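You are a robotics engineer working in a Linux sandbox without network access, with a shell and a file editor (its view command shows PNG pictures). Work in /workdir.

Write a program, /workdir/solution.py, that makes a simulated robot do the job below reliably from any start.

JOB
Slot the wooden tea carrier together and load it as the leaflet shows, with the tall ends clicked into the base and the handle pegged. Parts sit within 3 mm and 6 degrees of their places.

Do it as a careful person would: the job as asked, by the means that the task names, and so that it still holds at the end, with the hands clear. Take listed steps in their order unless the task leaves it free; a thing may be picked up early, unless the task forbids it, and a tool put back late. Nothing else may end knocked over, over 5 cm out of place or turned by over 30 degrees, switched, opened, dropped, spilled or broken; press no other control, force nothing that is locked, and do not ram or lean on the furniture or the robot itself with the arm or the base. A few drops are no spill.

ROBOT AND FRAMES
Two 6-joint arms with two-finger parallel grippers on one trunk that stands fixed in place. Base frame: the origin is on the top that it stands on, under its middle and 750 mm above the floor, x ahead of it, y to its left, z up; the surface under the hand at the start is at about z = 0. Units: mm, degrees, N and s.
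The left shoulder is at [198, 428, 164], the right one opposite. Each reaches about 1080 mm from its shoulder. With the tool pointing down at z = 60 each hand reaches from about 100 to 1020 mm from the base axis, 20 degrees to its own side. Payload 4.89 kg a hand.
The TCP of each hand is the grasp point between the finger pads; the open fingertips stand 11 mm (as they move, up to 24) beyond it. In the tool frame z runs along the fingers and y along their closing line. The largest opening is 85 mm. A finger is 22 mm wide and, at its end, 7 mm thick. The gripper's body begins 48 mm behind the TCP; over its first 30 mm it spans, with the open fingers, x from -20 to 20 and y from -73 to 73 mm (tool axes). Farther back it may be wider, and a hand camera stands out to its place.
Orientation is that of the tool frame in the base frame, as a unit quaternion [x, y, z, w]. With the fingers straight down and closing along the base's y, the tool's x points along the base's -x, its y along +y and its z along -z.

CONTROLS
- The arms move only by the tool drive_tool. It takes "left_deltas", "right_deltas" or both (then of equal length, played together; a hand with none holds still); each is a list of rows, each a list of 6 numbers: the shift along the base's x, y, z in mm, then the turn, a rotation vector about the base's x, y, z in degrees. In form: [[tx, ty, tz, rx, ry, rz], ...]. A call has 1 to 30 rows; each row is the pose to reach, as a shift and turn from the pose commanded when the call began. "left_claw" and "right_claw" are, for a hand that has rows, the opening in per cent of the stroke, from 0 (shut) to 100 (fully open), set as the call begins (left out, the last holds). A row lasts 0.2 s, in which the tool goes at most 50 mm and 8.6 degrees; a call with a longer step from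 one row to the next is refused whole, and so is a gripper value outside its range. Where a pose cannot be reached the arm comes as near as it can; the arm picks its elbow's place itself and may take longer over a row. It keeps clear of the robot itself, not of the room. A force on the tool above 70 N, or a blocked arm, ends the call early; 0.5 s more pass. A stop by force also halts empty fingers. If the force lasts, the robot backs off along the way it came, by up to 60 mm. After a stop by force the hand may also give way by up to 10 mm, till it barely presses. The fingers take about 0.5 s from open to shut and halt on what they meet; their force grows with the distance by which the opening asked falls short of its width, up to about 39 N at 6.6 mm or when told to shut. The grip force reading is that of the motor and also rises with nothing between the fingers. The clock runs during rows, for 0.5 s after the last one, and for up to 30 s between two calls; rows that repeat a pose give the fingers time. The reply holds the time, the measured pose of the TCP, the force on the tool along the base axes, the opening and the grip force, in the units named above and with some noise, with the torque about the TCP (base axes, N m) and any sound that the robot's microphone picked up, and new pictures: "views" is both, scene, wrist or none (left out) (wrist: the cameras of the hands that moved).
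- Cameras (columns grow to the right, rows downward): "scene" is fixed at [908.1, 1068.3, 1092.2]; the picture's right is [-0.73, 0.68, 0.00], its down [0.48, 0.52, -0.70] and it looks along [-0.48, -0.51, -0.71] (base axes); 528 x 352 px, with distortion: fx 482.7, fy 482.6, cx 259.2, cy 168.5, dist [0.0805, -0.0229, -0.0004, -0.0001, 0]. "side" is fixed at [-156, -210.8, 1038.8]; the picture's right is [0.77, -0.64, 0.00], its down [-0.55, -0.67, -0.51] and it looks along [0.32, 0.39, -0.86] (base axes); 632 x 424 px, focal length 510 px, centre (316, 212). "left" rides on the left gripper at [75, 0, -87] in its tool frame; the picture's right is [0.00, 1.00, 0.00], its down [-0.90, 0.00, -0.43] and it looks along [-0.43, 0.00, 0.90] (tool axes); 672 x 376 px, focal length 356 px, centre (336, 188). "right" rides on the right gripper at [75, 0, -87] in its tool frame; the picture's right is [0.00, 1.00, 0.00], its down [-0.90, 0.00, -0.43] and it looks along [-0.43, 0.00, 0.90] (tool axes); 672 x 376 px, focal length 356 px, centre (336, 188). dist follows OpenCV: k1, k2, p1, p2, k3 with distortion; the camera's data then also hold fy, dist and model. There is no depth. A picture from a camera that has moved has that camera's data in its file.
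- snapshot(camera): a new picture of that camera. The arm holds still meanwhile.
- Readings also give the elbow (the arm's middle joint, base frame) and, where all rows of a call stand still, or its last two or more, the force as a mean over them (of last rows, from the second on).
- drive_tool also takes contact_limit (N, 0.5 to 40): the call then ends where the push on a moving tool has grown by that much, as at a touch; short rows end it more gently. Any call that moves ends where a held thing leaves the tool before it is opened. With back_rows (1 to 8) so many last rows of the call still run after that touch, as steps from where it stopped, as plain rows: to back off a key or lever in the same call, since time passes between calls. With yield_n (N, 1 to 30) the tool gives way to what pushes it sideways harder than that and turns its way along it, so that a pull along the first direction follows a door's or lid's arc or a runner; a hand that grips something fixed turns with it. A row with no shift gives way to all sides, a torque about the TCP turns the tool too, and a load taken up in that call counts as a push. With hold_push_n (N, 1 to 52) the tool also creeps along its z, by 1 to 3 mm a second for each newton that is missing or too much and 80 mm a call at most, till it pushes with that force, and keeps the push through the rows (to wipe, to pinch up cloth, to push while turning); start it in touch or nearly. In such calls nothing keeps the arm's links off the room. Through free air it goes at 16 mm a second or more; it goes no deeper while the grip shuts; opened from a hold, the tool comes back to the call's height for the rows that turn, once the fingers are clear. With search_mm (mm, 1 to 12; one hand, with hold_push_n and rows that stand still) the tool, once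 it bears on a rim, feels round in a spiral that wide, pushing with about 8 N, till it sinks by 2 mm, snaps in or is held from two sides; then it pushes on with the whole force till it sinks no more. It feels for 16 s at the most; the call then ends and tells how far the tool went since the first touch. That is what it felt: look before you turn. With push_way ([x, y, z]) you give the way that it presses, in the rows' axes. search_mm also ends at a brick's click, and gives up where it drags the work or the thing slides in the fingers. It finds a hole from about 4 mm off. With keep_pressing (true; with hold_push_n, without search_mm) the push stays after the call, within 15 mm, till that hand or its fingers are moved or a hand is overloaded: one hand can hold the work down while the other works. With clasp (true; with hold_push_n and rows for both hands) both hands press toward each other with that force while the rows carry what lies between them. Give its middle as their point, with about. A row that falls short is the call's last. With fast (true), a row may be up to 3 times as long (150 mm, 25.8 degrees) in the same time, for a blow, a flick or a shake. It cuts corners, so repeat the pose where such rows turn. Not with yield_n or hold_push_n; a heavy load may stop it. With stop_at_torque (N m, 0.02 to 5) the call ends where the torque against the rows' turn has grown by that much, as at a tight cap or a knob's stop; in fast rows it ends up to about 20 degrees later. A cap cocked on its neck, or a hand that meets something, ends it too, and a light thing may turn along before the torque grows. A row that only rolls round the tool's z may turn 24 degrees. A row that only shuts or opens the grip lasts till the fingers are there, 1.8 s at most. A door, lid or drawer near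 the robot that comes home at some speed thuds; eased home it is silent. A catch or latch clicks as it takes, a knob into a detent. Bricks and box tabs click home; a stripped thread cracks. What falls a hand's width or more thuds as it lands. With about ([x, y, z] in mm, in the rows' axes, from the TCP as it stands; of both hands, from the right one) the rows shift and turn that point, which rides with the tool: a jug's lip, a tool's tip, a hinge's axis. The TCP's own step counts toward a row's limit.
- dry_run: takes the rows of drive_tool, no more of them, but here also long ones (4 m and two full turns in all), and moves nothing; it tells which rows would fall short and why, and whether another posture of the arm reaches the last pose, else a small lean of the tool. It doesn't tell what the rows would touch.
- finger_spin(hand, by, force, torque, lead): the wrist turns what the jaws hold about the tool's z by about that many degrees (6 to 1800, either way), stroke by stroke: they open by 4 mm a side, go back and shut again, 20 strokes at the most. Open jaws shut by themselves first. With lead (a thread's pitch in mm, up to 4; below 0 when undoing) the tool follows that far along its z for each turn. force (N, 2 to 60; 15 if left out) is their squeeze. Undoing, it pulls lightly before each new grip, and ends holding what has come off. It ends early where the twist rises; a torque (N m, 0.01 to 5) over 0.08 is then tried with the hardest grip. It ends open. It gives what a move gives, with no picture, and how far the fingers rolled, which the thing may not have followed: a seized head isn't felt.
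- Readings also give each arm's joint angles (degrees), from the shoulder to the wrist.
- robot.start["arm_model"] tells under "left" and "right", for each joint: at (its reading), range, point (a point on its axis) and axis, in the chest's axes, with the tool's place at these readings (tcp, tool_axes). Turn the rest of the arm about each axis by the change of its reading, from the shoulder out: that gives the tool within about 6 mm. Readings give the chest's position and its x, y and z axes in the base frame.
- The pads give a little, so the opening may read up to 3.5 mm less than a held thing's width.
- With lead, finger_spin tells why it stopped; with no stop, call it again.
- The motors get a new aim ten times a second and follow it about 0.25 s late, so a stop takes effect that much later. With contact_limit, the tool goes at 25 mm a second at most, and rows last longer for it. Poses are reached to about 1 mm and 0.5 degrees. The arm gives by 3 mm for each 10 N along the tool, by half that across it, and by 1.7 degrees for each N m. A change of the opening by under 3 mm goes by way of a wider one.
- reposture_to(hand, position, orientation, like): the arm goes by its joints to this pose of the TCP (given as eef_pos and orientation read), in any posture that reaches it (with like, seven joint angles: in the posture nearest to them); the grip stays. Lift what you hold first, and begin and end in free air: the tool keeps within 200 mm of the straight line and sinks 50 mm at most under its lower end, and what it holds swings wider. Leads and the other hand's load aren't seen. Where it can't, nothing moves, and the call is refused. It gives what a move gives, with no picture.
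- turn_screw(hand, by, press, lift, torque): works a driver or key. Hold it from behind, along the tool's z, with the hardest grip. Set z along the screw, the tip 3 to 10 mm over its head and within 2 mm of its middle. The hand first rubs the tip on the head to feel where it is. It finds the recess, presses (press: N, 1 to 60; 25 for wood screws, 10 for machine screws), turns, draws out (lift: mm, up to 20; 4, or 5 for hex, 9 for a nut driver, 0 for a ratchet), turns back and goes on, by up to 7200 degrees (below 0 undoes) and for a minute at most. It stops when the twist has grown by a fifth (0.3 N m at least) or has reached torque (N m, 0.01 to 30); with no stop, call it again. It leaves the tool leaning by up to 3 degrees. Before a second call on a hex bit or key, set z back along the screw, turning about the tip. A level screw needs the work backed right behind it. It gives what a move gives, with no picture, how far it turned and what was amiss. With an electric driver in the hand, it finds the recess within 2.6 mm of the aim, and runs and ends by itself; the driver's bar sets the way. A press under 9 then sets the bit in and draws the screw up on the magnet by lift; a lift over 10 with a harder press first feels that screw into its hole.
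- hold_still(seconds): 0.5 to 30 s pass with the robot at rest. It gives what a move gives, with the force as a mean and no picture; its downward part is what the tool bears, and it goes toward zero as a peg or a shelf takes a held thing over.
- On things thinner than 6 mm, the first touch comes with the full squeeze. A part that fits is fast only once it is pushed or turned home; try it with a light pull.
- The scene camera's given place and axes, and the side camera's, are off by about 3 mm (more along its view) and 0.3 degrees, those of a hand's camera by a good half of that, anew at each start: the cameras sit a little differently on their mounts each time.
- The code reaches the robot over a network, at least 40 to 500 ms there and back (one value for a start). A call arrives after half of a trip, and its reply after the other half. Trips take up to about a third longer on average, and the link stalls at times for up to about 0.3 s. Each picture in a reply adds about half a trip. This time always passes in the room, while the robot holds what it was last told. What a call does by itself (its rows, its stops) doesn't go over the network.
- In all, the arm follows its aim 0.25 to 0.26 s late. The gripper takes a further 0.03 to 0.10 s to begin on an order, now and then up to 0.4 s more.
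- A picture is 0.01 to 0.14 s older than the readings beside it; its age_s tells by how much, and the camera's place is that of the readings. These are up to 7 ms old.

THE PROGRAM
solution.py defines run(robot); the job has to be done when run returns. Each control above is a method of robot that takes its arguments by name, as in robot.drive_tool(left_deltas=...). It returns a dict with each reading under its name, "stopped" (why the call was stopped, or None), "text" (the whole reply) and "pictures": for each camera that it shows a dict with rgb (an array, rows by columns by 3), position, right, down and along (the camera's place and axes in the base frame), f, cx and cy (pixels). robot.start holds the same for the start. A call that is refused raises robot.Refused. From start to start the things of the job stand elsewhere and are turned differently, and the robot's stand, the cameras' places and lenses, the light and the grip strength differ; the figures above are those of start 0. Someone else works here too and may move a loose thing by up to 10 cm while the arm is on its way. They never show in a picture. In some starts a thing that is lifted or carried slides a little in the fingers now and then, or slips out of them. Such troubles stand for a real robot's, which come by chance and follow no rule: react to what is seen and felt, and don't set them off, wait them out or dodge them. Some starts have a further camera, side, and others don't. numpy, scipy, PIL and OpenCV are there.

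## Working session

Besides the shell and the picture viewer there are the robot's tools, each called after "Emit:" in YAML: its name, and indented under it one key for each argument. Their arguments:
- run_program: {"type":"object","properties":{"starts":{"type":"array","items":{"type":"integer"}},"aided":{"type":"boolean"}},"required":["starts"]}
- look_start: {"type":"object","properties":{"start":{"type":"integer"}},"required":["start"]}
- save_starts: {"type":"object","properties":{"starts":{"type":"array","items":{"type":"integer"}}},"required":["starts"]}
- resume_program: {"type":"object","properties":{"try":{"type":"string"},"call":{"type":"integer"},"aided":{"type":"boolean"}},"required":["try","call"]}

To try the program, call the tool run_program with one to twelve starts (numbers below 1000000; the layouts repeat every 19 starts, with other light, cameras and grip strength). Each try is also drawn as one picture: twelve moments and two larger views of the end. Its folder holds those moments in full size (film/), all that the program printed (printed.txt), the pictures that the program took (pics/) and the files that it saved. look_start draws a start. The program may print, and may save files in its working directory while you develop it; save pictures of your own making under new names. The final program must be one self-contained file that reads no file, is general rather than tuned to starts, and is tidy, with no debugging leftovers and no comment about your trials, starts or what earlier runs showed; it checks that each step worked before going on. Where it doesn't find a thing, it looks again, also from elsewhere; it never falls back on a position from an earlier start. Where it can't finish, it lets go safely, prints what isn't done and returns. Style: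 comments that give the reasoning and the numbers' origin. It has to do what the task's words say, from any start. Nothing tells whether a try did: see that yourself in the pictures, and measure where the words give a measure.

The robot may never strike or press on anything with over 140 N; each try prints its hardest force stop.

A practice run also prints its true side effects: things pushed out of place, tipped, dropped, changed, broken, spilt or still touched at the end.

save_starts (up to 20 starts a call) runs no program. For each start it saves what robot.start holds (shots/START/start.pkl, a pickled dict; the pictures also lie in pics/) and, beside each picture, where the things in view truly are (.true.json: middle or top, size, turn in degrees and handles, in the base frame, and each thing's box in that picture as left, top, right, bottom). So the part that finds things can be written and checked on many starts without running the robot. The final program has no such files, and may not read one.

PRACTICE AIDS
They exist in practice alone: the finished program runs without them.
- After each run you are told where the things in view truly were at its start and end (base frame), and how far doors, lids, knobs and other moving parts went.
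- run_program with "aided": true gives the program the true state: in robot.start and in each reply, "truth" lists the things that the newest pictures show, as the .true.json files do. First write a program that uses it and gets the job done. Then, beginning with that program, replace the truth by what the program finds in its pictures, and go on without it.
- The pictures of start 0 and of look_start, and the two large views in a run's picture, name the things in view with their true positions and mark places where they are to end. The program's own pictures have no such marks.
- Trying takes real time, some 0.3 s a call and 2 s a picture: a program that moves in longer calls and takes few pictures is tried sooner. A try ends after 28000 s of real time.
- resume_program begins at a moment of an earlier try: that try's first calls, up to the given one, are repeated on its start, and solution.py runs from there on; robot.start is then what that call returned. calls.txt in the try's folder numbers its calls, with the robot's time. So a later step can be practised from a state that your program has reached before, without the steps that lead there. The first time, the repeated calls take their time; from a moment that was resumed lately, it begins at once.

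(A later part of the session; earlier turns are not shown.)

```bash
cd /workdir; cat src/h_job.py
```

```text
# ---------------------------------------------------------------------------------------------
# The job
# ---------------------------------------------------------------------------------------------

CELL_X, CELL_Y = 76.0, 37.0  # the middles of the cells between the boards
BAR_LEVEL = GROOVE_FLOOR + WINDOW - 8  # the windows' sill
CARRIER_TOP = GROOVE_FLOOR + 134
FACES = 149 + END_GROOVE + 4, 149 - END_GROOVE + 4  # how far from home the bar meets the tall ends
ORDER = [TALL_END] * 2 + [CROSS] * 2 + [CENTRE] + [RAIL] * 2 + [BAR] + [PEG] * 2 + [CUP] * 4 + [POT, CREAMER, LID]
PUSH = {TALL_END: 16, CROSS: 8, CENTRE: 10, RAIL: 10, LID: 3}  # the catch takes at 9 N
FAIR = 150     # the cost of a plan above which other ways are tried first
PATIENCE = 14  # troubles in a row before the work is given up; six steps in vain count as one


def places_for(shape, carrier):
    """The places of a kind of part, as the leaflet shows them. Each way starts where the part
    is still some 10 mm clear of everything, for it to be measured there."""
    base = carrier[0]

    def host(kind):
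        return next(thing for thing in carrier if thing.shape is kind)

    def from_above(on, at, *heights, **options):
        return Place(on, at, [moved(at, height * Z) for height in heights], **options)

    def past_bar(on, at, height, last=6):
        """A 55 mm thing would graze the bar, so it keeps 4 mm further out till it is below."""
        _, y, foot = (inv(base.pose) @ on.pose @ at)[:3, 3]
        out = 4 * np.sign(y) * on.pose[:3, :3].T @ base.pose[:3, 1]
        under = BAR_LEVEL - 4 - foot - height
        return Place(on, at, [moved(at, shift) for shift in (
            out + (CARRIER_TOP + 10 - foot) * Z, out + under * Z, (under - 3) * Z, last * Z)])

    far = 1 if base.pose[0, 1] > 0 else -1  # the side of the carrier away from the robot
    if shape in (TALL_END, CROSS):
        groove = END_GROOVE if shape is TALL_END else CROSS_GROOVE
        return [from_above(base, pose(x, 0, GROOVE_FLOOR, 90), 24, 15) for x in (-groove, groove)]
    if shape is CENTRE:  # it has 2 mm of room at either end between the tall ends
        return [from_above(base, pose(0, 0, BASE_TOP), CARRIER_TOP + 12 - BASE_TOP, 46)]
    if shape is RAIL:
        return [from_above(base, pose(0, y, BASE_TOP), 56, 46) for y in (-RAIL_NOTCH, RAIL_NOTCH)]
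    if shape is BAR:  # from either end, 1 mm above the sills
        at = pose(0, 0, BAR_LEVEL)
        return [Place(base, at, [moved(at, (FACES[0] + 15) * end * X + Z)], drop=1) for end in (-1, 1)]
    if shape is PEG:  # once half its shaft is in, it drops home by itself
        return [from_above(host(BAR), pose(x, 0, 14 - PEG_SHAFT), 46, cost=cost, drop=drop)
                for x in (-PEG_HOLE, PEG_HOLE) for cost, drop in ((0, 0), (15, 11))]
    if shape is CUP:
        return [past_bar(base, pose(x, y, BASE_TOP), 68) for x in (-CELL_X, CELL_X) for y in (-CELL_Y, CELL_Y)]
    if shape is POT:
        return [past_bar(base, pose(0, far * CELL_Y, BASE_TOP), 58)]
    if shape is CREAMER:  # the spout points outward
        return [past_bar(base, pose(0, -far * CELL_Y, BASE_TOP, -90 * far), 42)]
    return [past_bar(host(POT), pose(z=58 - 6.5), 10, 11)]  # the lid's plug sinks 6.5 mm into the pot


class Hands:
    """The single moves: taking a thing up, fitting it into its place, and letting it go."""

    def __init__(self, rig, eyes):
        self.rig, self.eyes = rig, eyes
        self.watchers = []  # the arms whose cameras are on the joint that is being made

    def arrive(self, arm, runs_of, group):
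        """Takes the hand to the start of its runs, and finds the things that they lead to."""
        def start():
            return runs_of()[0].poses[0]

        self.rig.travel(arm, start(), runs_of())
        if group and (not self.eyes.locate(arm, group) or norm(delta(arm.tool, start())) > 15):
            self.rig.travel(arm, start(), runs_of())

    def grasp(self, plan, runs_of):
        """Shuts the fingers on a thing, after a last look from just short of it. Returns the
        thing's pose in the tool frame."""
        rig, arm, thing = self.rig, plan.arm, plan.thing
        rig.open(arm, plan.grip.come)
        self.arrive(arm, runs_of, thing.group)
        rig.line(arm, moved(plan.entry, max(arm.tool[2, 3] - plan.entry[2, 3], 0) * Z), plan.entry)
        views = [self.eyes.look(arm)]
        if not self.eyes.confirm(thing.group, views, 3) and not thing.fallen:  # that may lie half hidden
            raise Missing(thing.group)
        if len(thing.group) > 1:  # it has some play in its rack or its place
            fit(views, [Body([thing], [1, 1, 0, 0, 0, 1] if thing.shape.round else [0.3, 0.3, 0, 1, 0, 0.2])],
                rig.things)
        return self.shut_on(plan)

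    def shut_on(self, plan):
        """Goes by feel from the entry to the grasp and shuts the fingers; backs off if that fails."""
        rig, arm, thing, grip = self.rig, plan.arm, plan.thing, plan.grip
        rig.settle(arm, plan.entry, within=0.8)
        entry, grasp = arm.aim, plan.grasp
        try:
            if rig.feel(arm, grasp @ inv(plan.entry) @ entry, 5) and norm(delta(arm.tool, grasp)[:3]) > 2:
                raise Trouble(f"the fingers met something on their way to the {thing.name}")
            rig.drive(arm, [arm.aim], 0)
            # A round thing that lies may be caught at a wider or narrower part than was meant.
            if abs(arm.gap - grip.width) > (max(4, grip.rough * grip.width / 4) if thing.shape.round else 2.5):
                raise Trouble(f"the fingers shut to {arm.gap:.0f} mm on the {thing.name}, not to {grip.width:.0f}")
        except Trouble:
            rig.open(arm, grip.come)
            rig.feel(arm, entry, 8, 8)
            raise
        # The pads centre the thing and square it to themselves; the rest stays as it was seen.
        return twist(untwist(inv(arm.tool) @ grasp) * (1, 0, 1, 0, 1, 0)) @ inv(grip.tool)

    def take(self, plan):
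        rig, arm, thing = self.rig, plan.arm, plan.thing
        grip = self.grasp(plan, lambda: plan.taking(rig.touching(thing)))
        way_out = plan.way_out @ inv(plan.grasp) @ arm.aim
        arm.hold(thing, grip)
        thing.leave()
        rig.line(arm, way_out, speed=15)
        rig.line(arm, lifted(arm.aim, arm.gap, arm.load))

    def hand_over(self, give, take):
        """One hand holds a thing out; the other looks at it and takes it."""
        rig, giver, taker, thing = self.rig, give.arm, take.arm, give.thing
        self.arrive(giver, give.putting, [])
        rig.open(taker, take.grip.come)
        views = self.watch(give) + self.watch(give, from_above=True)
        self.measure(give, [self.eyes.look(giver)] + views)
        for back in (SLANT, 0):
            # Its own camera alone tells the taker where the thing is by its own readings.
            fit(views, [Body([thing], [2] * 6, thing.pose @ pose(*thing.shape.middle))], rig.things)
            giver.grip = inv(giver.tool) @ thing.pose
            run = Run([take.entry @ pose(z=-back), take.grasp], take.grip.come)
            if rig.room_for(taker, [run], giver.bare_balls(giver.q, give.grip.come)[0]) < -4:
                raise NoWay(f"the {thing.name} is not held so that the {taker.name} hand can take it")
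            if back:
                rig.travel(taker, run.poses[0], alone=True)
                views.append(self.eyes.look(taker))
        rig.line(taker, take.entry)
        taker.hold(thing, self.shut_on(take))
        giver.held = None
        rig.open(giver, give.grip.come)
        rig.line(giver, giver.aim @ pose(z=-SLANT), speed=15)

    def watch(self, plan, from_above=False):
        """A list with the other hand's picture of the held part and its joint. The holding hand's
        own camera lies in the plane in which a part can slide between the pads, and sees little
        of that."""
        arm, thing = plan.arm, plan.thing
        points = np.vstack([apply(thing.pose, thing.shape.box), apply(plan.goal, thing.shape.middle)])
        if thing.shape is PEG:  # only its shaft shows from the side
            points = apply(thing.pose, beads((0, 0, 12), (0, 0, -20), 8))
        if thing.shape is BAR:  # from its leading half to the tall end ahead
            ahead = (plan.goal[:3, 3] - plan.way()[0][:3, 3]) @ thing.pose[:3, 0]
            points = apply(thing.pose, [(x * np.sign(ahead), y, z) for x in (30, 230)
                                        for y in (-40, 40) for z in (-60, 20)])
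        across = np.degrees(np.arctan2(arm.tool[1, 1], arm.tool[0, 1]))
        downs, headings = ((80, 70, 60, 45), (90, 270)) if from_above else ((35, 45, 55), (0, 180))
        views = self.eyes.view_of([self.rig.other(arm)], points, (280, 340, 400, 470), downs,
                                  across + np.array(headings), [thing], plan.putting())
        self.watchers = [arm] + [view.arm for view in views]
        return views

    def pictures(self):
        return [self.eyes.look(arm) for arm in self.watchers]

    def measure(self, plan, views, pushed=0):
        """Fits the held part and what it goes into together, to views of both; the first is the
        holding hand's. What the cameras and the arms' readings are off by then drops out. The
        carrier may have been pushed lengthwise by so many mm."""
        things, arm, held, host = self.rig.things, plan.arm, plan.thing, plan.place.host
        mounts = mounts_for(views, arm)
        play = 1.5 if held.shape in CROCKERY else 0.15  # a round wall rocks between flat pads
        swing = 3 if len(views) > 1 or held.shape in BOARDS else 0.5
        slide = 3 if len(views) > 1 or held.shape is not PEG else 0.2  # dark between the pads
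        part = Body([held], [slide, play, slide, play, swing, 0.15], arm.tool)
        bodies = [] if host is GROUND else [levelled([thing for thing in host.group if thing is not held])]
        if pushed:
            scan(views[1:] or views, bodies[0], things, [pushed, 4, 0, 0, 0, 2])
        if bodies:
            fit(views, bodies, things, mounts, (3, 2))
        if slide > 1:
            find_in_hand(views, part, things)
        fit(views, [*bodies, part], things, mounts, (3, 2, 1, 0.5))
        if host.shape in (BAR, POT):  # these lie loose in the carrier
            loose = Body([host], [3, 1 if host.shape is BAR else 3, 0.3, 0.1, 0.1, 0.3])
            if host.shape is BAR:
                find_lengthwise(views, loose, things)
            fit(views, [loose], things)
        arm.grip = inv(arm.tool) @ held.pose

    def clicked(self, plan):
        """Whether the held part is a tall end whose catch has taken."""
        host = plan.place.host
        return (plan.thing.shape is TALL_END and host.shape is BASE
                and self.rig.clicks > sum(thing.shape is TALL_END for thing in host.group))

    def lower(self, plan):
        """Lowers the held part into its place by feel. Returns whether it got home."""
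        rig, arm, shape = self.rig, plan.arm, plan.thing.shape
        way, foot = plan.tools()[:-1], arm.grip[:3, 3]
        joint = shape in PUSH and plan.place.host is not GROUND

        def short():
            return plan.thing.pose[2, 3] - plan.goal[2, 3]

        if shape in (CENTRE, *CROCKERY) and len(way) > 1:
            rig.settle(arm, way[0], foot, 0.8)
        if any(rig.feel(arm, tool, 2.5) for tool in way[1:]):  # a harder touch turns it in the pads
            return False
        rig.settle(arm, way[-1], foot, 0.5)
        touched = rig.feel(arm, moved(arm.aim, -(short() + 8) * Z), 5 if joint else 2.5, 2)
        if not joint:
            return touched and short() < 8  # whatever else it could stand on is much higher
        search = {"search_mm": 3} if short() > 2.5 else {}
        rig.drive(arm, [arm.aim] * (2 if search else 5), hold_push_n=PUSH[shape], push_way=[0, 0, -1], **search)
        if shape is TALL_END and plan.place.host.shape is BASE:
            return self.clicked(plan)
        if short() < 6:  # it may have slid in the pads instead of going in
            self.measure(plan, self.pictures())
        return short() < 3 and tilt_of(inv(plan.goal) @ plan.thing.pose) < (4 if shape is LID else 1.5)

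    def slide(self, plan):
        """Slides the bar through both windows in stages. A miss would push the light carrier
        along almost unfelt, so each stage is looked at, from the side and from above. Rubbing in
        a window stops it too, so after each stop the short stages get 1 N more, up to 6."""
        rig, arm, misses, push = self.rig, plan.arm, 0, 3
        for _ in range(14):
            start, home = plan.tools()
            home = moved(home, plan.place.drop * Z)
            way = unit(home[:3, 3] - start[:3, 3])
            short = (home[:3, 3] - arm.tool[:3, 3]) @ way
            if short < 3 or misses > 3:
                if abs(short) < 3:
                    rig.settle(arm, home)
                return misses <= 3
            tip = apply(arm.grip, (149 * np.sign(plan.thing.pose[:3, 0] @ way), 0, 7))
            face = next((face for face in FACES if -9 < short - face < 3), None)
            if face:  # it has not gone in
                misses, stop = misses + 1, face + 12
            else:
                rig.settle(arm, moved(home, -short * way), tip)
                stops = FACES[0] - 15, 150, FACES[1] + 12, FACES[1] - 15
                stop = next((stop for stop in stops if stop < short - 8), 0)
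            length, step = short - stop, 1.5 if stop + 15 in FACES else 6
            if rig.feel(arm, moved(arm.aim, length * way), 6 if face else push if length < 33 else 3, step):
                push = min(push + 1, 6)
            views = self.watch(plan, from_above=True) + self.watch(plan)
            self.measure(plan, [self.eyes.look(arm)] + views, pushed=16 if push == 3 else 32)
        return False

    def peg(self, plan):
        """Tries for the hole in hops from 4 mm above the bar. The tip finds it from about 1 mm off,
        so the hops go round a hexagon, and then along the pads, where the peg may have slid.
        Rubbing about for it would drag the bar along."""
        rig, arm = self.rig, plan.arm
        home, height = plan.tools()[-1], PEG_SHAFT + 4
        along = unit(np.cross(home[:3, 1], Z))
        for a, b in ((0, 0), (-1.8, 0), (0.9, 1.6), (0.9, -1.6), (-0.9, 1.6), (-0.9, -1.6), (1.8, 0),
                     (-3.6, 0), (3.6, 0)):
            above = moved(home, a * along + b * np.cross(Z, along) + height * Z)
            if not rig.feel(arm, above, 3):
                rig.settle(arm, above, arm.grip[:3, 3], 0.6)
                # 8 N let the tip's chamfer find the hole; the rest of the way is free.
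                rig.feel(arm, moved(arm.aim, (PEG_SHAFT - 12 - height) * Z), 8, 2)
            short = arm.tool[2, 3] - home[2, 3]
            if short < PEG_SHAFT - 9:
                if not plan.place.drop:
                    rig.feel(arm, moved(arm.aim, -(short + 4) * Z), 4, 2)
< truncated lines 266-421 >
...s.items() if error > 0.55]
        things = [thing for thing in things if self.mended[thing] < (6 if self.errors.get(thing, 0) > 0.85 else 3)]
        return sorted(things, key=self.mended.__getitem__)

    def free_places(self, shape):
        return [place for place in places_for(shape, self.carrier)
                if all(norm((place.pose - thing.pose)[:3, 3]) > 25 for thing in self.fitted(shape))]

    def due_places(self, thing):
        """The free places of a thing if it is its turn; else none."""
        return self.free_places(thing.shape) if self.to_do()[:1] == [thing.shape] else []

    # --- the steps ---

    def step(self):
        if self.lost:
            self.recover()
        elif self.holder:
            self.put_down()
        elif self.to_mend():
            self.mend(self.to_mend()[0])
        elif self.to_do():
            self.take_next()
        else:
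            self.inspect()

    def recover(self):
        """Finds what is missing. A part may have dropped back into its rack, or into its place."""
        missing, thing = self.lost[0], self.lost[0].group[0]
        places = self.due_places(thing)
        self.eyes.find_again(missing.group, missing.region,
                             [place.pose for place in places + self.planner.slots(thing)])
        self.lost.pop(0)
        limits = (3, 3, 3, 4, 1, 3) if thing.shape in BOARDS else (5, 5, 5, UPRIGHT, UPRIGHT, 15)
        for place, turn in itertools.product(places, same_looking(thing.shape)):
            if np.all(np.abs(untwist(inv(place.pose @ turn) @ thing.pose)) < limits):
                thing.pose, thing.fallen = place.pose @ turn, False
                thing.join(place.host)
                self.places[thing] = self.places.get(place.host, HERE) @ place.at @ turn
                if thing.shape in (BAR, *CROCKERY):
                    self.review(thing, self.both_sides([thing]))
                print(f"The {thing.name} has dropped into its place.")
                return

    def take_next(self):
        shape = self.to_do()[0]
        # The first tall end is a handle by which the carrier can be drawn to a better place.
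        if len(self.carrier) == 2 and not self.roomy(0) and self.shift_carrier(lambda: self.roomy(12)):
            return
        things, places = self.loose(shape), self.free_places(shape)
        fallen = [thing for thing in things if thing.fallen]
        tiers = [(ROOMY, FAIR), (NEAR_ROBOT, FAIR), (NEAR_ROBOT, np.inf)] + [(BRUSHING, np.inf)] * bool(fallen)
        for self.planner.margins, bound in tiers:
            plan = next(filter(None, self.planner.ways_up(things, places, bound)), None)
            if plan:
                break
        self.planner.margins = ROOMY
        if plan:
            self.plan, self.puts = plan, 0
            self.hands.take(plan)
            return
        if not self.shift_carrier(lambda: self.planner.choose(things, self.free_places(shape))
                                  or self.planner.choose(fallen, None, np.inf, rough_grips)):
            raise Missing((fallen or things)[0].group,
                          f"no hand can bring the {shape.name} to its place as it is seen")
        self.lost += [Missing([thing]) for thing in fallen if not self.holder]  # it may have leant on the carrier

    def roomy(self, spare):
        """Whether the arms can work round the carrier where it stands. A shoulder sweeps 222 mm
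        wide at its height, and the bar needs a free way to one of the tall ends."""
        rig, (bar,) = self.rig, self.loose(BAR)
        corners = [(a * x, b * y, 0) for x, y in ((114, 28), (149, 9)) for a in (-1, 1) for b in (-1, 1)]
        corners = apply(self.carrier[0].pose, corners)[:, :2]
        if min(norm(corners - arm.hub[:2]).min() for arm in rig.arms) < 222 + spare:
            return False
        with rig.imagining(without=[thing for shape in BOARDS for thing in self.loose(shape)]):
            places = [place for place in self.free_places(BAR) if gaps_to(
                KEEP_OUT + rig.things, Thing(BAR, place.host.pose @ place.way[0]).balls[None])[0] > 6 + spare / 2]
            return places and any(self.planner.best_put(arm, bar, grip, places)[1] for arm in rig.arms
                                  for grip in grips_for(BAR) if grip.cost < 10 and grip.tool[0, 3] < -100)

    def shift_carrier(self, good):
        """Draws the carrier to the nearest pose that is `good`, or else first takes a piece of
        crockery out of the way. Returns whether it could."""
        rig, planner, base = self.rig, self.planner, self.carrier[0]
        others = [thing for thing in rig.things if thing not in self.carrier]
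        crockery = [thing for thing in others if thing.shape in CROCKERY and not thing.fallen]
        fixed = KEEP_OUT + [thing for thing in others if thing not in crockery]
        body, start, options = Body(self.carrier), base.pose, []
        handles = self.fitted(CROSS if self.fitted(BAR) else TALL_END)  # the bar is in the way at the ends
        for end, far, heading, yaw in itertools.product(handles, (15, 30, 50, 75, 100, 130, 160),
                                                        range(0, 360, 30), (0, -12, 12, -25, 25, -40, 40)):
            shift = pose(*far * pose(yaw=heading)[:2, 0], 0, yaw)
            way = sweep([end.pose, start @ shift @ self.places[end]], 20, 8) @ inv(self.places[end])
            balls = np.array([Thing(BASE, T).balls for T in way])

            def blocks(things, margin):
                gaps = gaps_to(things, balls)
                return gaps.min() < min(gaps[0], 10) - 0.5 or gaps[-1] < min(gaps[0], margin) - 0.5

            if not blocks(fixed, 12):
                in_way = [thing for thing in crockery if blocks([thing], 25)]
                options.append((far + 3 * abs(yaw) + 150 * len(in_way), end, shift, way, in_way))
        patience = 80  # each test of a pose may take a few seconds
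        for _, end, shift, way, in_way in sorted(options, key=lambda option: option[0]):
            with rig.imagining(without=in_way):
                body.place(way[-1])
                worth_it = good()
                body.place(start)
                plan = worth_it and planner.in_place(end, base, shift @ self.places[end], grips_for(end.shape))
            patience -= len(self.carrier) > 2
            if plan and in_way:
                with rig.imagining(besides=[Thing(BASE, T) for T in way]):
                    spots = planner.spots(in_way[0])
                plan = spots and planner.choose(in_way[:1], spots)
            if plan:
                self.plan, self.puts = plan, 0
                if in_way:
                    self.hands.take(plan)
                else:
                    self.hands.draw(plan, self.carrier)
                    self.eyes.locate(plan.arm, self.carrier)
                    print("The carrier is drawn to where the arms have room.")
            if plan or not patience:
                return bool(plan)
        return False

    def put_down(self):
        """Takes the held thing where it was meant to go; if that has failed, the next best way."""
        arm, plans, thing = self.holder, [self.plan], self.holder.held
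        if self.puts or self.plan.place is None:
            ways = self.planner.ways_down(arm, self.plan.grip, self.due_places(thing), self.puts)
            plans = next(filter(None, ways), None)
        self.puts += 1
        if plans is None:
            raise Trouble(f"there is no room to put the {thing.name} down")
        self.plan = plans[0]
        if len(plans) > 1:
            try:
                self.hands.hand_over(*plans)
            finally:
                if self.holder is not arm:
                    self.plan, self.puts = plans[1], 0
            print(f"The {thing.name} is handed over.")
            return
        self.hands.put(self.plan)
        if thing in self.carrier:
            self.check(self.plan)
        elif thing.fallen:  # it will have toppled
            self.lost.append(Missing([thing]))

    def mend(self, thing):
        """Presses a tall end home again, or slides a loose thing to the middle of its place."""
        self.mended[thing] += 1
        grips = touches() if thing.shape is TALL_END else grips_for(thing.shape)
        self.plan = self.planner.in_place(thing, self.carrier[0], self.places[thing], grips)
        if self.plan and thing.shape is TALL_END:
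            self.hands.press(self.plan)
        elif self.plan and thing.shape is BAR:
            self.hands.draw(self.plan, [thing, *self.riders(thing)])
            self.review(thing, self.both_sides([thing]))
        elif self.plan:
            self.hands.centre(self.plan, self.error_of)
            self.review(thing, self.hands.pictures())

    # --- the checks ---

    def riders(self, thing):
        """What moves along with a thing in the carrier."""
        return self.fitted({BAR: PEG, POT: LID, LID: POT}.get(thing.shape))

    def check(self, plan):
        """Makes sure that the part just let go sits in its place. The boards were seen in their
        joints while they were held, and cannot leave them."""
        thing, host = plan.thing, plan.place.host
        self.places[thing] = self.places.get(host, HERE) @ plan.place.at @ plan.turn_out
        if thing.shape is PEG:
            height = self.hands.peg_top(plan)
            if abs(height) > 4:
                thing.leave()
                raise Missing([thing], f"the peg's top is felt {height:+.0f} mm off its height")
        if thing.shape not in BOARDS:
            self.review(thing, self.hands.pictures())
        print(f"The {thing.name} is in its place.")

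    def off_place(self, thing):
        """How far a thing is off its place in the carrier, as a share of the 3 mm and 6 degrees allowed."""
        off = inv(self.carrier[0].pose @ self.places[thing]) @ thing.pose
        return max(norm(off[:3, 3]) / 3, abs(yaw_of(off)) / 6)

    def error_of(self, thing, views):
        """Measures how far a loose thing is off its place; None if the views do not show it near there."""
        things, base = self.rig.things, self.carrier[0]
        fit(views, [levelled(self.carrier)], things, mounts_for(views, views[0].arm), (3, 2, 1, 0.5))
        goal, spout = base.pose @ self.places[thing], thing.shape is CREAMER
        body = Body([thing], [3, 3, 0.3, 0.1, 0.1, 5 if spout else 0.3], riders=self.riders(thing))
        believed = thing.pose
        body.place(goal @ pose(yaw=spout * yaw_of(inv(goal) @ believed)))
        scan(views, body, things, [8, 2 if thing.shape is BAR else 8, 0, 0, 0, 0])
        if spout and not self.holder:  # the fingers may hide it
            find_spout(views, body, things)
        if thing.shape is BAR:
            find_lengthwise(views, body, things)
        fit(views, [body], things)
        seen = support(views, [thing], things) > PRESENT
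        if seen and thing.shape is not PEG:  # a peg can only be where its hole is
            return self.off_place(thing)
        body.place(believed)
        return 0 if seen else None

    def review(self, thing, views):
        """Notes how well a loose thing sits. Bad news has to be borne out by a view of its own."""
        error = self.error_of(thing, views)
        for extra, downs in enumerate(((75, 85, 60), (50, 40, 60))):
            if error is None or error > 0.55 and not extra:
                views = views + self.eyes.close_view([thing], downs)
                error = self.error_of(thing, views)
        self.errors[thing] = error
        if error is None:
            del self.errors[thing]
            thing.leave()
            raise Missing([thing], f"the {thing.name} is not seen in its place")

    def both_sides(self, things):
        across = yaw_of(self.carrier[0].pose) + 90
        return [view for turn in (0, 180) for view in self.eyes.close_view(things, (62, 72, 52), [across + turn])]

    def inspect(self):
        """Looks the loaded carrier over."""
        views = self.both_sides(self.carrier)
        if not self.eyes.confirm(self.carrier, views[:1]):
            raise Missing(self.carrier)
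        for thing in self.fitted(BAR, PEG, CUP, CREAMER, LID):  # the lid hides the pot, and tells for it
            self.review(thing, views)
        self.inspected = True

    # --- the whole ---

    def learn_from(self, trouble):
        """What is missing has to be found, and a pose that gave trouble is shunned. A loose thing
        that the fingers have fumbled may have fallen over, and a peg may have dragged the bar."""
        plan = self.plan
        self.errors.update({bar: self.off_place(bar) for bar in self.fitted(BAR)})
        if isinstance(trouble, Missing):
            self.lost.append(trouble)
        elif plan and not self.lost and not self.holder:
            self.planner.shunned.append((plan.arm, plan.grasp))
            if not isinstance(trouble, NoWay) and len(plan.thing.group) == 1:
                plan.thing.fallen = True
                self.lost.append(Missing([plan.thing]))
        elif plan and not self.lost and plan.place:
            self.planner.shunned.append((plan.arm, plan.tools()[-1]))

    def work(self):
        self.eyes.survey()
        troubles, least_left, shaken = 0, len(ORDER), False
        while self.to_do() or self.to_mend() or not self.inspected:
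            try:
                if shaken:
                    self.hands.rise()
                shaken = False
                self.step()
                troubles += 1 / 6
            except Trouble as trouble:
                print(f"Trouble: {trouble}.")
                troubles, shaken = troubles + 1, True
                self.learn_from(trouble)
            if len(self.to_do()) < least_left:
                troubles, least_left = 0, len(self.to_do())
            if troubles > PATIENCE:
                raise Trouble("the work does not get on")

    def finish(self):
        """Puts down what is still held, takes the hands clear and tells what is not done."""
        for _ in range(4):
            try:
                self.hands.rise()
                if self.holder:
                    self.puts = 4
                    self.put_down()
                break
            except Trouble as trouble:
                print(f"Trouble: {trouble}.")
        left = [f"{shape.name} not in its place" for shape in self.to_do()]
        left += [f"{thing.name} off its place" for thing, error in self.errors.items() if error > 1]
        if self.rig.clicks < len(self.fitted(TALL_END)):
            left.append("a tall end not clicked in")
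        if not left and not self.inspected:
            left.append("the last look at the carrier")
        print("Not done: " + ", ".join(left) + "." if left else "The carrier is assembled and loaded.")


def run(robot):
    job = Job(robot)
    try:
        job.work()
    except Exception as trouble:  # whatever it was, the hands still have to let go safely
        print(f"Giving up: {trouble}.")
    job.finish()
```

```bash
cd /workdir; sed -n 262,425p src/h_job.py
```

```text
            short = arm.tool[2, 3] - home[2, 3]
            if short < PEG_SHAFT - 9:
                if not plan.place.drop:
                    rig.feel(arm, moved(arm.aim, -(short + 4) * Z), 4, 2)
                return True
            height = short + 4
            rig.line(arm, moved(arm.aim, 4 * Z))
        return False

    def back_out(self, plan):
        """Takes the held part back along its way, by feel."""
        *way, home = plan.tools()
        for tool in way[::-1]:
            if norm(tool[:3, 3] - home[:3, 3]) > norm(plan.arm.tool[:3, 3] - home[:3, 3]) + 1:
                self.rig.feel(plan.arm, tool, 6, 8)

    def put(self, plan):
        """Takes the held part to the start of its way, measures it there and fits it, a few times
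        if need be."""
        rig, arm, thing, host = self.rig, plan.arm, plan.thing, plan.place.host
        fitting = self.lower
        if host.group[0].shape is BASE:
            fitting = {BAR: self.slide, PEG: self.peg}.get(thing.shape, fitting)
        self.arrive(arm, plan.putting, [] if host is GROUND else host.group)
        # It may have slid down in the pads by some 20 mm, so the end of its descent is felt.
        start = plan.tools()[0]
        rig.line(arm, moved(start, np.clip(arm.tool[2, 3] - start[2, 3], 0, 18) * Z), speed=30)
        for _ in range(3):
            if rig.feel(arm, plan.tools()[0], 3, 6) and not self.clicked(plan):
                rig.feel(arm, moved(arm.aim, 10 * Z), 3)
            if self.clicked(plan):
                break
            views = self.watch(plan, from_above=True) if fitting == self.slide else []
            views += self.watch(plan)
            self.measure(plan, [self.eyes.look(arm)] + views)
            if rig.room_for(arm, plan.putting()) < rig.least_slack(arm):
                raise NoWay(f"there is no room to put the {thing.name} in as it is held")
            if fitting(plan):
                break
            self.back_out(plan)
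        else:
            raise Trouble(f"the {thing.name} does not go into its place")
        thing.pose, thing.fallen = plan.goal, tilt_of(plan.goal) > 1
        if host is not GROUND:
            thing.join(host)
        self.let_go(plan)

    def let_go(self, plan):
        rig, arm = self.rig, plan.arm
        arm.held = None
        rig.open(arm, plan.grip.go)
        rig.line(arm, moved(arm.aim, 30 * Z), speed=10)
        rig.line(arm, lifted(arm.aim, arm.gap))

    def draw(self, plan, load):
        """Grasps a thing where it stands, and slides it to its goal along with the rest of the load."""
        rig, arm = self.rig, plan.arm
        hold = self.grasp(plan, plan.putting)
        start, target = arm.tool, plan.goal @ inv(hold)
        target[2, 3] = start[2, 3]
        if not rig.feel(arm, target @ inv(start) @ arm.aim, 12, 3):  # the carrier slides at under 6 N
            rig.settle(arm, target, hold[:3, 3])
        change = arm.tool @ inv(start)
        for thing in load:
            thing.pose = change @ thing.pose
        levelled(plan.thing.group)
        self.let_go(plan)

    def centre(self, plan, locate):
        """Slides a piece of crockery to the middle of its place. It shifts as the pads shut on it,
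        so it is watched meanwhile; locate(thing, views) tells where it stands."""
        rig, arm, thing = self.rig, plan.arm, plan.thing
        arm.hold(thing, self.grasp(plan, plan.putting))
        try:
            self.watch(plan)
            for _ in range(3):
                locate(thing, self.pictures())
                arm.grip, off = inv(arm.tool) @ thing.pose, inv(thing.pose) @ plan.goal
                turn = yaw_of(off) if thing.shape is CREAMER else 0
                if norm(off[:2, 3]) < 0.7 and abs(turn) < 1.5:
                    break
                target = moved(thing.pose @ pose(yaw=turn), (plan.goal - thing.pose)[:3, 3] * (1, 1, 0))
                rig.feel(arm, target @ inv(thing.pose) @ arm.aim, 6, 2)
        finally:
            self.let_go(plan)

    def press(self, plan):
        """Presses a tall end back into its catch, with shut fingers on its top."""
        rig, arm = self.rig, plan.arm
        rig.drive(arm, [arm.aim], 0)
        self.arrive(arm, plan.putting, plan.thing.group)
        rig.line(arm, moved(plan.grasp, 8 * Z))
        if rig.feel(arm, moved(arm.aim, -14 * Z), 4, 2):
            rig.drive(arm, [arm.aim] * 5, hold_push_n=12, push_way=[0, 0, -1])
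        rig.line(arm, lifted(arm.aim, 0))

    def peg_top(self, plan):
        """How far the top of a peg is above its proper height, as the shut fingers feel it."""
        rig, arm = self.rig, plan.arm
        tips = apply(arm.aim, [(x, 0, fingertip(0)) for x in (-9, 9)])
        lowest = tips[tips[:, 2] < tips[:, 2].min() + 2].mean(0)
        tool = moved(arm.aim, apply(plan.goal, (0, 0, 50)) - lowest)
        rig.drive(arm, [arm.aim], 0)
        rig.line(arm, moved(tool, (arm.aim[2, 3] - tool[2, 3]) * Z))
        rig.feel(arm, moved(tool, -8 * Z), 3, 2)
        height = arm.tool[2, 3] - tool[2, 3]
        rig.line(arm, lifted(arm.aim, 0))
        return height

    def rise(self):
        """After a trouble, takes both hands straight up into free air, by feel."""
        for arm in self.rig.arms:
            for _ in range(3):
                top = lifted(arm.tool, arm.gap, arm.load)
                if top[2, 3] < arm.tool[2, 3] + 8 or not self.rig.feel(arm, top, 8, 8):
                    break


class Job:
    """Works through the leaflet, and finds a way on after each trouble."""

    def __init__(self, robot):
        self.rig = Rig(robot)
        self.eyes, self.planner = Eyes(self.rig), Planner(self.rig)
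        self.hands = Hands(self.rig, self.eyes)
        self.plan, self.puts = None, 0  # the plan in hand, and the tries to put its thing down
        self.places = {}  # for each thing in the carrier, its place in the base's frame
        self.errors = {}  # for those that lie loose in it, how far off they were last seen
        self.mended = collections.Counter()  # how often each thing was pressed or set right
        self.lost = []    # what is Missing and has to be found again
        self.inspected = False

    @property
    def carrier(self):
        return next((thing.group for thing in self.rig.things if thing.shape is BASE), [])

    @property
    def holder(self):
        return next((arm for arm in self.rig.arms if arm.held), None)

    def fitted(self, *shapes):
        return [thing for thing in self.carrier if thing.shape in shapes]

    def loose(self, shape):
        return [thing for thing in self.rig.things if thing.shape is shape and thing not in self.carrier]

    def to_do(self):
        """The parts that are not yet in the carrier, in the leaflet's order."""
        shapes = list(ORDER)
        for thing in self.carrier[1:]:
            shapes.remove(thing.shape)
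        return shapes

    def to_mend(self):
        """The things in the carrier that need a hand again, the least tried first. Which tall
        end has let go cannot be heard. Half the tolerance is left for the error of seeing; what
        is near the tolerance itself gets twice the tries."""
        ends = self.fitted(TALL_END)
        things = ends if self.rig.clicks < len(ends) else []
        things += [thing for thing, error in self.errors.items() if error > 0.55]
        things = [thing for thing in things if self.mended[thing] < (6 if self.errors.get(thing, 0) > 0.85 else 3)]
        return sorted(things, key=self.mended.__getitem__)

    def free_places(self, shape):
```

```bash
cd /workdir; cat src/g_plan.py
```

```text
# ---------------------------------------------------------------------------------------------
# Choosing a hand and a grip for a move from the table to a place
# ---------------------------------------------------------------------------------------------

LEAN_COSTS = {0: 0, 15: 6, 30: 14, 45: 24, 60: 36, 75: 50}
SLANT = 50.0  # how far a hand goes along its fingers where it cannot come straight down

# Margins to things and to the robot for picking up. Next to a column, the robot's own guard has the
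# last word. To what has fallen the fingers may brush past other things, for they go by feel.
ROOMY, NEAR_ROBOT, BRUSHING = (1.5, ROBOT_MARGIN), (1.5, 18.0), (-1.5, 18.0)


class Grip:
    """The tool's pose in a thing's frame, the width between the pads there, and the openings
    to come and to go with. The cheaper grips are preferred.

    With `slant` the hand comes along its fingers; with `inside` one of them goes into the thing.
    A `rough` grip does for picking up, but not for fitting.
    """

    def __init__(self, cost, tool, width, come, go, slant=False, inside=False, rough=False):
        self.cost, self.tool, self.width, self.come, self.go = cost, tool, width, come, go
        self.slant, self.inside, self.rough = slant, inside, rough


def leans(most):
    """(cost, lean) up to the given one, either way."""
    return [(cost, side * lean) for lean, cost in LEAN_COSTS.items() if lean <= most
            for side in ((1, -1) if lean else (1,))]


def pinch(x, y, yaw, lean, floor, top, width):
    """The tool pose that has the pads' lowest corner at the height `floor`, and the part of
    the 22 mm pads that is below `top` centred on (x, y)."""
    side, rise = np.sign(lean) or 1, (top - floor) / 2
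    sine, cosine = np.sin(np.radians(abs(lean))), np.cos(np.radians(lean))
    # Where the pads' section at half that height begins and ends, from the corner toward the wrist.
    ends = (max(-rise * cosine / (sine + 1e-9), (rise * sine - 22) / cosine), rise * sine / cosine)
    tool = tool_at(0, 0, 0, 0, lean)
    corner = apply(tool, (11 * side, 0, fingertip(width)))
    return pose(x, y, 0, yaw) @ moved(tool, (side * np.mean(ends), 0, floor) - corner)


@functools.cache
def grips_for(shape):
    """The grips by which a part can be fitted."""
    def on_board(floor, places):
        return [Grip(cost + abs(x) / 4, pinch(x, 0, yaw, lean, floor, floor + 30, 8), 8, 24, 16)
                for x in places for yaw in (0, 180) for cost, lean in leans(30)]

    def on_wall(radius, top, width):
        """One finger inside. Its flat pad bridges the wall's curve, which adds 2.7 mm."""
        return [Grip(cost + extra, pinch(0, radius - width / 2, yaw, lean, top - depth, top, width),
                     width, 22, 13, inside=True)
                for extra, depth in ((0, 18), (3, 13)) for yaw in (0, 180) for cost, lean in leans(15)]

    def across(extra, floor, top, width, x=0, yaw=0, room=18):
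        return [Grip(extra + cost, pinch(x, 0, yaw, lean, floor, top, width), width, width + room, width + 9)
                for cost, lean in leans(60)]

    def by_tips(floor, top, width):
        """Keeps the hand as far as can be from what stands behind the thing."""
        return [Grip(20 + cost, pinch(-5 * np.sign(lean), 0, 0, lean, floor, top, width), width,
                     width + 18, width + 9, slant=True) for cost, lean in leans(75) if abs(lean) >= 45]

    if shape is TALL_END:  # the pads bear above and below the window
        return on_board(94, [0])
    if shape is CROSS:     # the tips stay 8 mm above the rack
        return on_board(21, [0, -37, 37])
    if shape in (CENTRE, RAIL):
        return on_board(18, [0, -12, 12] + ([-76, 76] if shape is RAIL else []))
    if shape is BAR:       # by the 31 mm that stay outside the tall end, or by the middle
        return [Grip(cost + extra, pinch(x, 0, yaw, lean, floor, 14, 18), 18, 34, 28)
                for extra, floor in ((0, -2), (10, 2))  # on its rack, or on the table
                for x in (-137, 0) for yaw in (0, 180) for cost, lean in leans(30)]
    if shape is PEG:       # off the pads' middle, which else would rub on the tall end
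        # A hand that takes a lying peg leans one way then, and the other way at the hole.
        lying = [Grip(40 + abs(lean - 45), inv(LYING) @ pinch(4, 0, yaw, side * lean, 1.5, 15, 15), 15, 30, 24)
                 for yaw, side in ((0, -1), (180, 1)) for lean in (45, 35, 55)]
        return across(0, 27, 50, 15, -3) + across(0, 27, 50, 15, 3) + by_tips(27, 50, 15) + lying
    if shape is CUP:       # fingers round a cup would meet the tall end or the bar
        return on_wall(27.5, 68, 5.9) + across(10, 47, 68, 55) + by_tips(47, 68, 55)
    if shape is POT:
        return on_wall(27, 58, 6.2) + across(10, 37, 58, 54) + by_tips(37, 58, 54)
    if shape is CREAMER:   # beside the spout; at an angle, and opened less, where it is tight
        return [grip for yaw in (0, 180) for turn in (0, -22, 22, -44, 44)
                for grip in across(abs(turn) / 3, 53, 74, 43, yaw=yaw + turn, room=18 - abs(turn) / 5.5)]
    return across(0, 12.5, 27, 15) + by_tips(12.5, 27, 15)


def swept(tools, gap):
    """Half of the hand's balls at each of the tool poses."""
    balls = hand_balls(round(gap))[::2]
    return np.vstack([np.c_[apply(tool, balls[:, :3]), balls[:, 3]] for tool in tools])


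@functools.cache
def takers(shape):
    """The proper grips with their turns, and the hand's balls for each."""
    options = list(itertools.product(grips_for(shape), same_looking(shape)[::3 if shape.round else 1]))
    balls = [swept([turn @ grip.tool], grip.come) for grip, turn in options]
    return options, np.array([np.resize(some, (max(map(len, balls)), 4)) for some in balls])


def hands_apart(shape, tool, gap):
    """(gap, grip, turn) for the proper grips that leave room for a hand that holds the thing
    at `tool` and then draws back; the cheapest first."""
    options, balls = takers(shape)
    gaps = gaps_between(balls, swept([tool, tool @ pose(z=-SLANT)], gap))
    return sorted(((gap, *option) for gap, option in zip(gaps, options) if gap > ROBOT_MARGIN + 4),
                  key=lambda option: option[1].cost - min(option[0], 50))


def sites_on(shape):
    """Where a thing that has fallen can be pinched: a frame whose y is the line on which the pads
    shut, the width there, how far the tips may reach past that line, and a cost."""
    length, _, height = shape.high
    if shape.round:
        waists = {CUP: ((52, 55), (34, 53), (14, 47)), POT: ((44, 54), (29, 54), (14, 54)),
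                  CREAMER: ((60, 43), (16, 53)), LID: ((19, 15), (6, 54)), PEG: ((37, 15), (10, 7.4))}[shape]
        turns = range(0, 180 if shape is CREAMER else 1, 30)
        # From end to end, and off the pads' middle, for one that has rolled up against something.
        return ([(pose(z=z, yaw=yaw), width, (9, 4), 0) for z, width in waists for yaw in turns]
                + [(pose(z=height / 2, yaw=yaw, roll=90), height, (9, 4), 20) for yaw in turns])
    if shape is BAR:
        return [(pose(x, 0, 7, roll=roll), width, (5,), x / 10) for x in (0, 45, 90, 135)
                for roll, width in ((0, 18), (90, 14))]
    # One that lies flat offers only its edges, 8 mm high; the tips then stay 2 mm above its bed.
    places, edge = np.linspace(0, length - 12, 7), min(height, 52)
    sites = [(pose(x, 0, z), 8, (10,), x / 10) for x in places[::2] for z in (10, edge - 10)]
    sites += [(pose(x, 0, edge / 2, roll=90), edge, (2,), x / 10) for x in places]
    return sites + [(pose(z=113, yaw=90), 48, (2,), 0), (pose(z=WINDOW), 8, (20,), 0)] * (shape is TALL_END)


@functools.cache
def rough_grips(shape):
    """Grips from all sides, for a thing that has fallen."""
    grips = []
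    for site, width, bites, cost in sites_on(shape):
        endwise = shape.round and abs(site[2, 1]) > 0.9
        for yaw, lean, aside, bite in itertools.product(
                (0, 180), [0] if endwise else range(0, 360, 15), (0, -6, 6) if endwise else [0], bites):
            tool = site @ tool_at(0, 0, 0, yaw, lean) @ pose(aside, 0, bite - fingertip(width))
            balls = Arm.carried_balls(tool[None], width + 10)[0][0]
            if np.min(shape.distance(balls[:, :3]) - balls[:, 3]) > 2:
                # What stands firm is set upright if it is held from its top; else it is handed over.
                upright = (shape in (BAR, *CROCKERY) and tool[2, 2] < -0.4 and abs(tool[2, 1]) < 0.5
                           and np.min(balls[:, 2] - balls[:, 3]) > (-3 if shape is BAR else 4))
                room = 0 if upright else max([0] + [gap for gap, _, _ in hands_apart(shape, tool, width + 18)])
                total = cost + abs(aside) + 2 * (bites[0] - bite) + (0 if upright else 20 + 1.5 * max(55 - room, 0))
                for extra, come in ((0, min(width + 18, OPEN)), (15, width + 8)):
                    grips.append(Grip(total + extra, tool, width, come, come, slant=True, rough=True))
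    return grips


def touches():
    """Shut fingers on a tall end's top, as grips; some stand aside for a peg's head."""
    return [Grip(cost, pinch(0, y, yaw, lean, 134, 135, 0), 0, 0, 0) for yaw in (0, 90, 180, 270)
            for y, most in ((0, 30), (5, 0)) for cost, lean in leans(most)]


@functools.cache
def same_looking(shape):
    """The turns after which a thing is as it was."""
    if shape is CREAMER:
        return HERE[None]
    return np.array([pose(yaw=yaw) for yaw in range(0, 360, 15 if shape.round else 180)])


class Place:
    """A part's pose on its host and the poses on its way there, in the host's frame. It may be
    let go `drop` mm above."""

    def __init__(self, host, at, way, cost=0, drop=0):
        self.host, self.at, self.way, self.cost, self.drop = host, at, way, cost, drop

    @property
    def pose(self):
        return self.host.pose @ self.at


def lifted(tool, gap, load=None):
    """The tool pose straight above from which hand and load pass over everything."""
    points = apply(tool, hand_balls(round(gap))[:, :3])
    if load:
        points = np.vstack([points, apply(tool @ load[1], load[0].balls[:, :3])])
    return moved(tool, max(OVER_ALL + 5 - points[:, 2].min(), 5) * Z)


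class Plan:
    """Who takes a thing how, and to which place. The turns are from same_looking, and the margins
    are for taking it."""

    def __init__(self, arm, thing, grip, turn_in=HERE, place=None, turn_out=HERE, margins=ROOMY):
        self.arm, self.thing, self.grip = arm, thing, grip
        self.turn_in, self.place, self.turn_out = turn_in, place, turn_out
        self.slant = grip.slant or tilt_of(thing.pose) > UPRIGHT
        self.margins = margins

    @property
    def grasp(self):
        return self.thing.pose @ self.turn_in @ self.grip.tool

    @property
    def entry(self):
        """The tool's pose just short of the thing."""
        if self.slant:
            return self.grasp @ pose(z=-SLANT)
        tips = apply(self.grasp, hand_balls(round(self.grip.come))[:, :3])[:, 2].min()
        return moved(self.grasp, (self.thing.balls[:, 2].max() + 18 - tips) * Z)

    @property
    def way_out(self):
        """Where the tool takes the thing slowly. What has dropped in from above comes out that way."""
        return moved(self.grasp, SLANT * Z) if self.thing.fallen else self.entry

    @property
    def goal(self):
        return self.place.pose @ self.turn_out

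    @property
    def hold(self):
        """The thing's pose in the tool frame: as measured once it is held."""
        return self.arm.grip if self.arm.held else inv(self.grip.tool)

    def way(self):
        """The thing's poses from the start of its way to the place."""
        return [self.place.host.pose @ T @ self.turn_out for T in (*self.place.way, self.place.at)]

    def tools(self):
        return [T @ inv(self.hold) for T in self.way()]

    def taking(self, under):
        """The runs down to the thing and up with it, off the things under it."""
        thing, grip, tool, entry, out = self.thing, self.grip, self.grasp, self.entry, self.way_out
        load, (margin, guard) = (thing.shape, inv(grip.tool)), self.margins
        return [Run([lifted(entry, grip.come), entry, tool], grip.come, None,
                    [thing] if grip.inside or not thing.fallen else [], (), margin, guard),
                Run([tool, out, lifted(out, grip.width, load)], grip.width, load,
                    [thing], under, margin - 0.5, guard)]

    def putting(self):
        """The runs into the place and away from it."""
        *way, end = self.tools()
        end, load = moved(end, self.place.drop * Z), (self.thing.shape, self.hold)
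        return [Run([lifted(way[0], self.grip.width, load), *way, end], self.grip.width, load,
                    [self.thing], self.place.host.group, margin=1.5),
                Run([end, lifted(end, self.grip.go)], self.grip.go, gripped=[self.thing], margin=1.5)]


class Planner:
    """Finds the cheapest plans, away from the tool poses at which an arm has had trouble."""

    def __init__(self, rig):
        self.rig, self.shunned, self.margins = rig, [], ROOMY

    def cheapest(self, plans, runs_of, extras, bound):
        """(cost, plan) of the best of plans that share arm, thing and grip; (inf, None) if none
        is below the bound. Short joint moves are preferred, and room to spare."""
        def tightness(slack):
            return np.where(slack < rig.least_slack(arm), np.inf, 2.5 * np.maximum(8 - slack, 0))

        rig, arm, best = self.rig, plans[0].arm, (np.inf, None)
        post, runs = rig.post(rig.other(arm)), [runs_of(plan) for plan in plans]
        ends = [first.poses[-1] for first, _ in runs]
        angles = arm.solve(ends)
        costs = extras + 0.02 * norm(angles - arm.q) + 0.03 * np.maximum(np.abs(angles[:, 5]) - 120, 0)
        for tool in (tool for who, tool in self.shunned if who is arm):
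            costs += [np.interp(norm(delta(tool, end)), (0, 25, 100, 150), (60, 20, 10, 0)) for end in ends]
        # The pose in which the two runs meet tells the least that each plan can cost.
        least, live = np.full(len(plans), np.inf), costs < bound
        if live.any():
            slack = np.min([rig.slack(arm, angles[live], run, post) for run in runs[0]], 0)
            least[live] = costs[live] + tightness(slack)
        for k in np.argsort(least):
            if least[k] >= min(bound, best[0] - 3):
                break
            cost = costs[k] + tightness(rig.room_for(arm, runs[k], post))
            if cost < min(bound, best[0]) and any(True for _ in rig.rests_for(arm, runs[k])):
                best = cost, plans[k]
        return best

    def best_put(self, arm, thing, grip, places, bound=np.inf):
        plans = [Plan(arm, thing, grip, HERE, place, turn) for place in places
                 for turn in same_looking(thing.shape)]
        return self.cheapest(plans, Plan.putting, np.array([plan.place.cost for plan in plans]), bound)

    def choose(self, things, places, bound=np.inf, grips_of=grips_for):
        """The cheapest plan that takes one of the things to one of the places, or None. Without
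        places, it is a plan that just picks the thing up."""
        rig, best = self.rig, None
        under = {thing: rig.touching(thing) for thing in things}
        options = [(grip, thing) for thing in things for grip in grips_of(thing.shape)]
        for grip, thing in sorted(options, key=lambda option: option[0].cost):
            turns = same_looking(thing.shape)
            grasps = thing.pose @ turns @ grip.tool
            slants = np.degrees(np.arccos(np.clip(-grasps[:, 2, 2], -1, 1)))
            extras = grip.cost + np.where(slants < 80, thing.fallen * slants / 4, np.inf)
            free = extras < bound
            if free.any():  # most grips fail by the hand alone, which is soon checked
                others = [GROUND] + [other for other in rig.things if other is not thing]
                free[free] = gaps_to(others, Arm.carried_balls(grasps[free], grip.come)[0], 2) > self.margins[0] - 1
            for arm in rig.arms if free.any() else ():
                plans = [Plan(arm, thing, grip, turn, margins=self.margins) for turn in turns[free]]
                cost, plan = self.cheapest(plans, lambda plan: plan.taking(under[thing]), extras[free], bound)
                more, put = self.best_put(arm, thing, grip, places, bound - cost) if plan and places else (0, plan)
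                if put:
                    plan.place, plan.turn_out = put.place, put.turn_out
                    bound, best = cost + more, plan
        return best

    def meeting(self, giver, grip, places):
        """Plans for one hand to hold its thing out in free air, and for the other to take it from
        there to one of the places; or None."""
        rig, taker, thing, own = self.rig, self.rig.other(giver), giver.held, inv(giver.grip)
        poses = twist(np.c_[rig.random.uniform((230, -200, 270), (380, 200, 380), (6000, 3)),
                            Rotation.random(6000, rig.random).as_rotvec(degrees=True)]) @ pose(*-thing.shape.middle)
        first = giver.solve(poses @ own)
        for _, proper, turn in hands_apart(thing.shape, own, grip.come)[:10]:
            take = self.best_put(taker, thing, proper, places)[1]
            if take is None:
                continue
            take.turn_in, take.slant = turn, True
            second = taker.solve(poses @ turn @ proper.tool)
            # Both hands should point down as nearly as they can, with the wrists far from their ends.
            costs = (60 * np.maximum((poses @ own)[:, 2, 2], (poses @ turn @ proper.tool)[:, 2, 2])
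                     + 0.1 * (np.abs(first[:, 5]) + np.abs(second[:, 5])) + 0.03 * norm(first - giver.q))
            for k in np.argsort(costs)[:min(40, np.isfinite(costs).sum())]:
                out, tool = poses[k] @ own, poses[k] @ turn @ proper.tool
                giving = Run([out @ pose(z=-SLANT), out], grip.come, margin=TRAVEL_MARGIN)
                taking = Run([tool @ pose(z=-2 * SLANT), tool], proper.come, margin=TRAVEL_MARGIN)
                if (rig.room_for(giver, [giving], taker.bare_balls(second[k], proper.come)[0]) > 2
                        and rig.room_for(taker, [taking], giver.bare_balls(first[k], grip.come)[0]) > 2
                        and rig.slack(giver, first[k], partner=rig.post(taker))[0] > 10):
                    return Plan(giver, thing, grip, place=Place(GROUND, poses[k], [poses[k]])), take
        return None

    def in_place(self, thing, host, at, grips):
        """A plan to grasp a thing where it stands and take it to a pose on its host, or None."""
        place, least, best = Place(host, at, [inv(host.pose) @ thing.pose]), np.inf, None
        for grip, arm in itertools.product(sorted(grips, key=lambda grip: grip.cost), self.rig.arms):
            cost, plan = self.best_put(arm, thing, grip, [place], least - grip.cost)
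            if plan:
                plan.turn_in = plan.turn_out
                least, best = cost + grip.cost, plan
        return best

    def slots(self, thing):
        """The free places for a board or the bar on its rack."""
        if thing.shape is BAR:
            return [Place(rack, pose(z=BAR_REST), [pose(z=BAR_REST + 20)])
                    for rack in self.rig.things if rack.shape is BAR_RACK]
        return [Place(rack, at, [moved(at, 26 * Z), moved(at, 18 * Z)])
                for kit in KITS for shape, at in kit.members[1:] if shape is thing.shape
                for rack in self.rig.things if rack.shape is kit.shape
                if all(abs((inv(rack.pose) @ other.pose)[1, 3] - at[1, 3]) > 10 for other in rack.group[1:])]

    def spots(self, thing, posture=HERE, count=8):
        """Places on the open table, well within both arms' reach, where a thing can be set down."""
        shape, rig = thing.shape, self.rig
        others = [other for other in rig.things + KEEP_OUT if other is not thing]
        grid = np.array([(x, y, 0) for x in range(120, 581, 20) for y in range(-500, 601, 20)], float)
        near, far = np.sort([norm(grid[:, :2] - arm.hub[:2]) for arm in rig.arms], 0)
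        reach = 0.2 * np.maximum(280 - near, 0) + 0.05 * np.maximum(far - 850, 0) + 0.01 * norm(grid - thing.middle)
        posture = moved(posture, -np.r_[apply(posture, shape.middle)[:2], apply(posture, shape.corners)[:, 2].min()])
        some = shape.balls[::1 + len(shape.balls) // 24]
        places, drop = [], 4 if shape is BAR or tilt_of(posture) > 1 else 0  # the fingers may reach lower
        for yaw in [0] if len(same_looking(shape)) > 2 and tilt_of(posture) < 1 else range(0, 360, 45):
            centres = grid[:, None] + apply(pose(yaw=yaw) @ posture, some[:, :3])
            room = gaps_to(others, np.insert(centres, 3, some[:, 3], 2), 80)
            costs = np.where(room < 12, np.inf, 0.3 * np.maximum(70 - room, 0) + reach)
            for _ in range(count):
                k = costs.argmin()
                if np.isfinite(costs[k]):
                    at = pose(*grid[k], yaw) @ posture
                    places.append(Place(GROUND, at, [moved(at, 20 * Z)], costs[k], drop))
                    costs[norm(grid - grid[k]) < 110] = np.inf
        return places

    def relay(self, thing, places, bound, grips_of):
        """A plan to a spot on the table from which another grip or hand can take a thing on."""
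        spots, start = self.spots(thing), thing.pose
        for _ in range(4):
            plan = self.choose([thing], spots, bound, grips_of) if spots else None
            if plan is None:
                return None
            thing.pose = plan.goal
            onward = self.choose([thing], places, bound)
            thing.pose = start
            if onward:
                return plan
            spots.remove(plan.place)
        return None

    def ways_up(self, things, places, bound):
        """Yields plans, or None, to take one of the things toward one of the places: the simplest
        first, and what has fallen before the rest, since it may be in the way."""
        for thing in (thing for thing in things if thing.fallen):
            yield self.choose([thing], places, bound)
            yield self.choose([thing], None, bound, rough_grips)
        standing = [thing for thing in things if not thing.fallen]
        yield self.choose(standing, places, bound)
        for grips_of in (grips_for, rough_grips):
            yield from (self.relay(thing, places, bound, grips_of) for thing in standing if thing.shape not in BOARDS)

    def ways_down(self, arm, grip, places, tries):
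        """Yields lists of plans, or None, for the held thing: to one of the places, else back on
        its rack or on the table to be taken anew, else to the other hand. At last it is just laid
        down with the fingers pointing at the table."""
        def put(places):
            plan = self.best_put(arm, thing, grip, places)[1] if places else None
            return plan and [plan]

        thing = arm.held
        if tries < 2 and not grip.rough:
            yield put(places)
        if abs(grip.tool[2, 1]) < 0.5:  # else one finger would be under it
            yield put(self.slots(thing))
            yield put([] if thing.shape in BOARDS else self.spots(thing))
        if tries < 4 and places:
            yield self.meeting(arm, grip, places)
        yield put(self.spots(thing, FINGERS_DOWN @ arm.grip))
```

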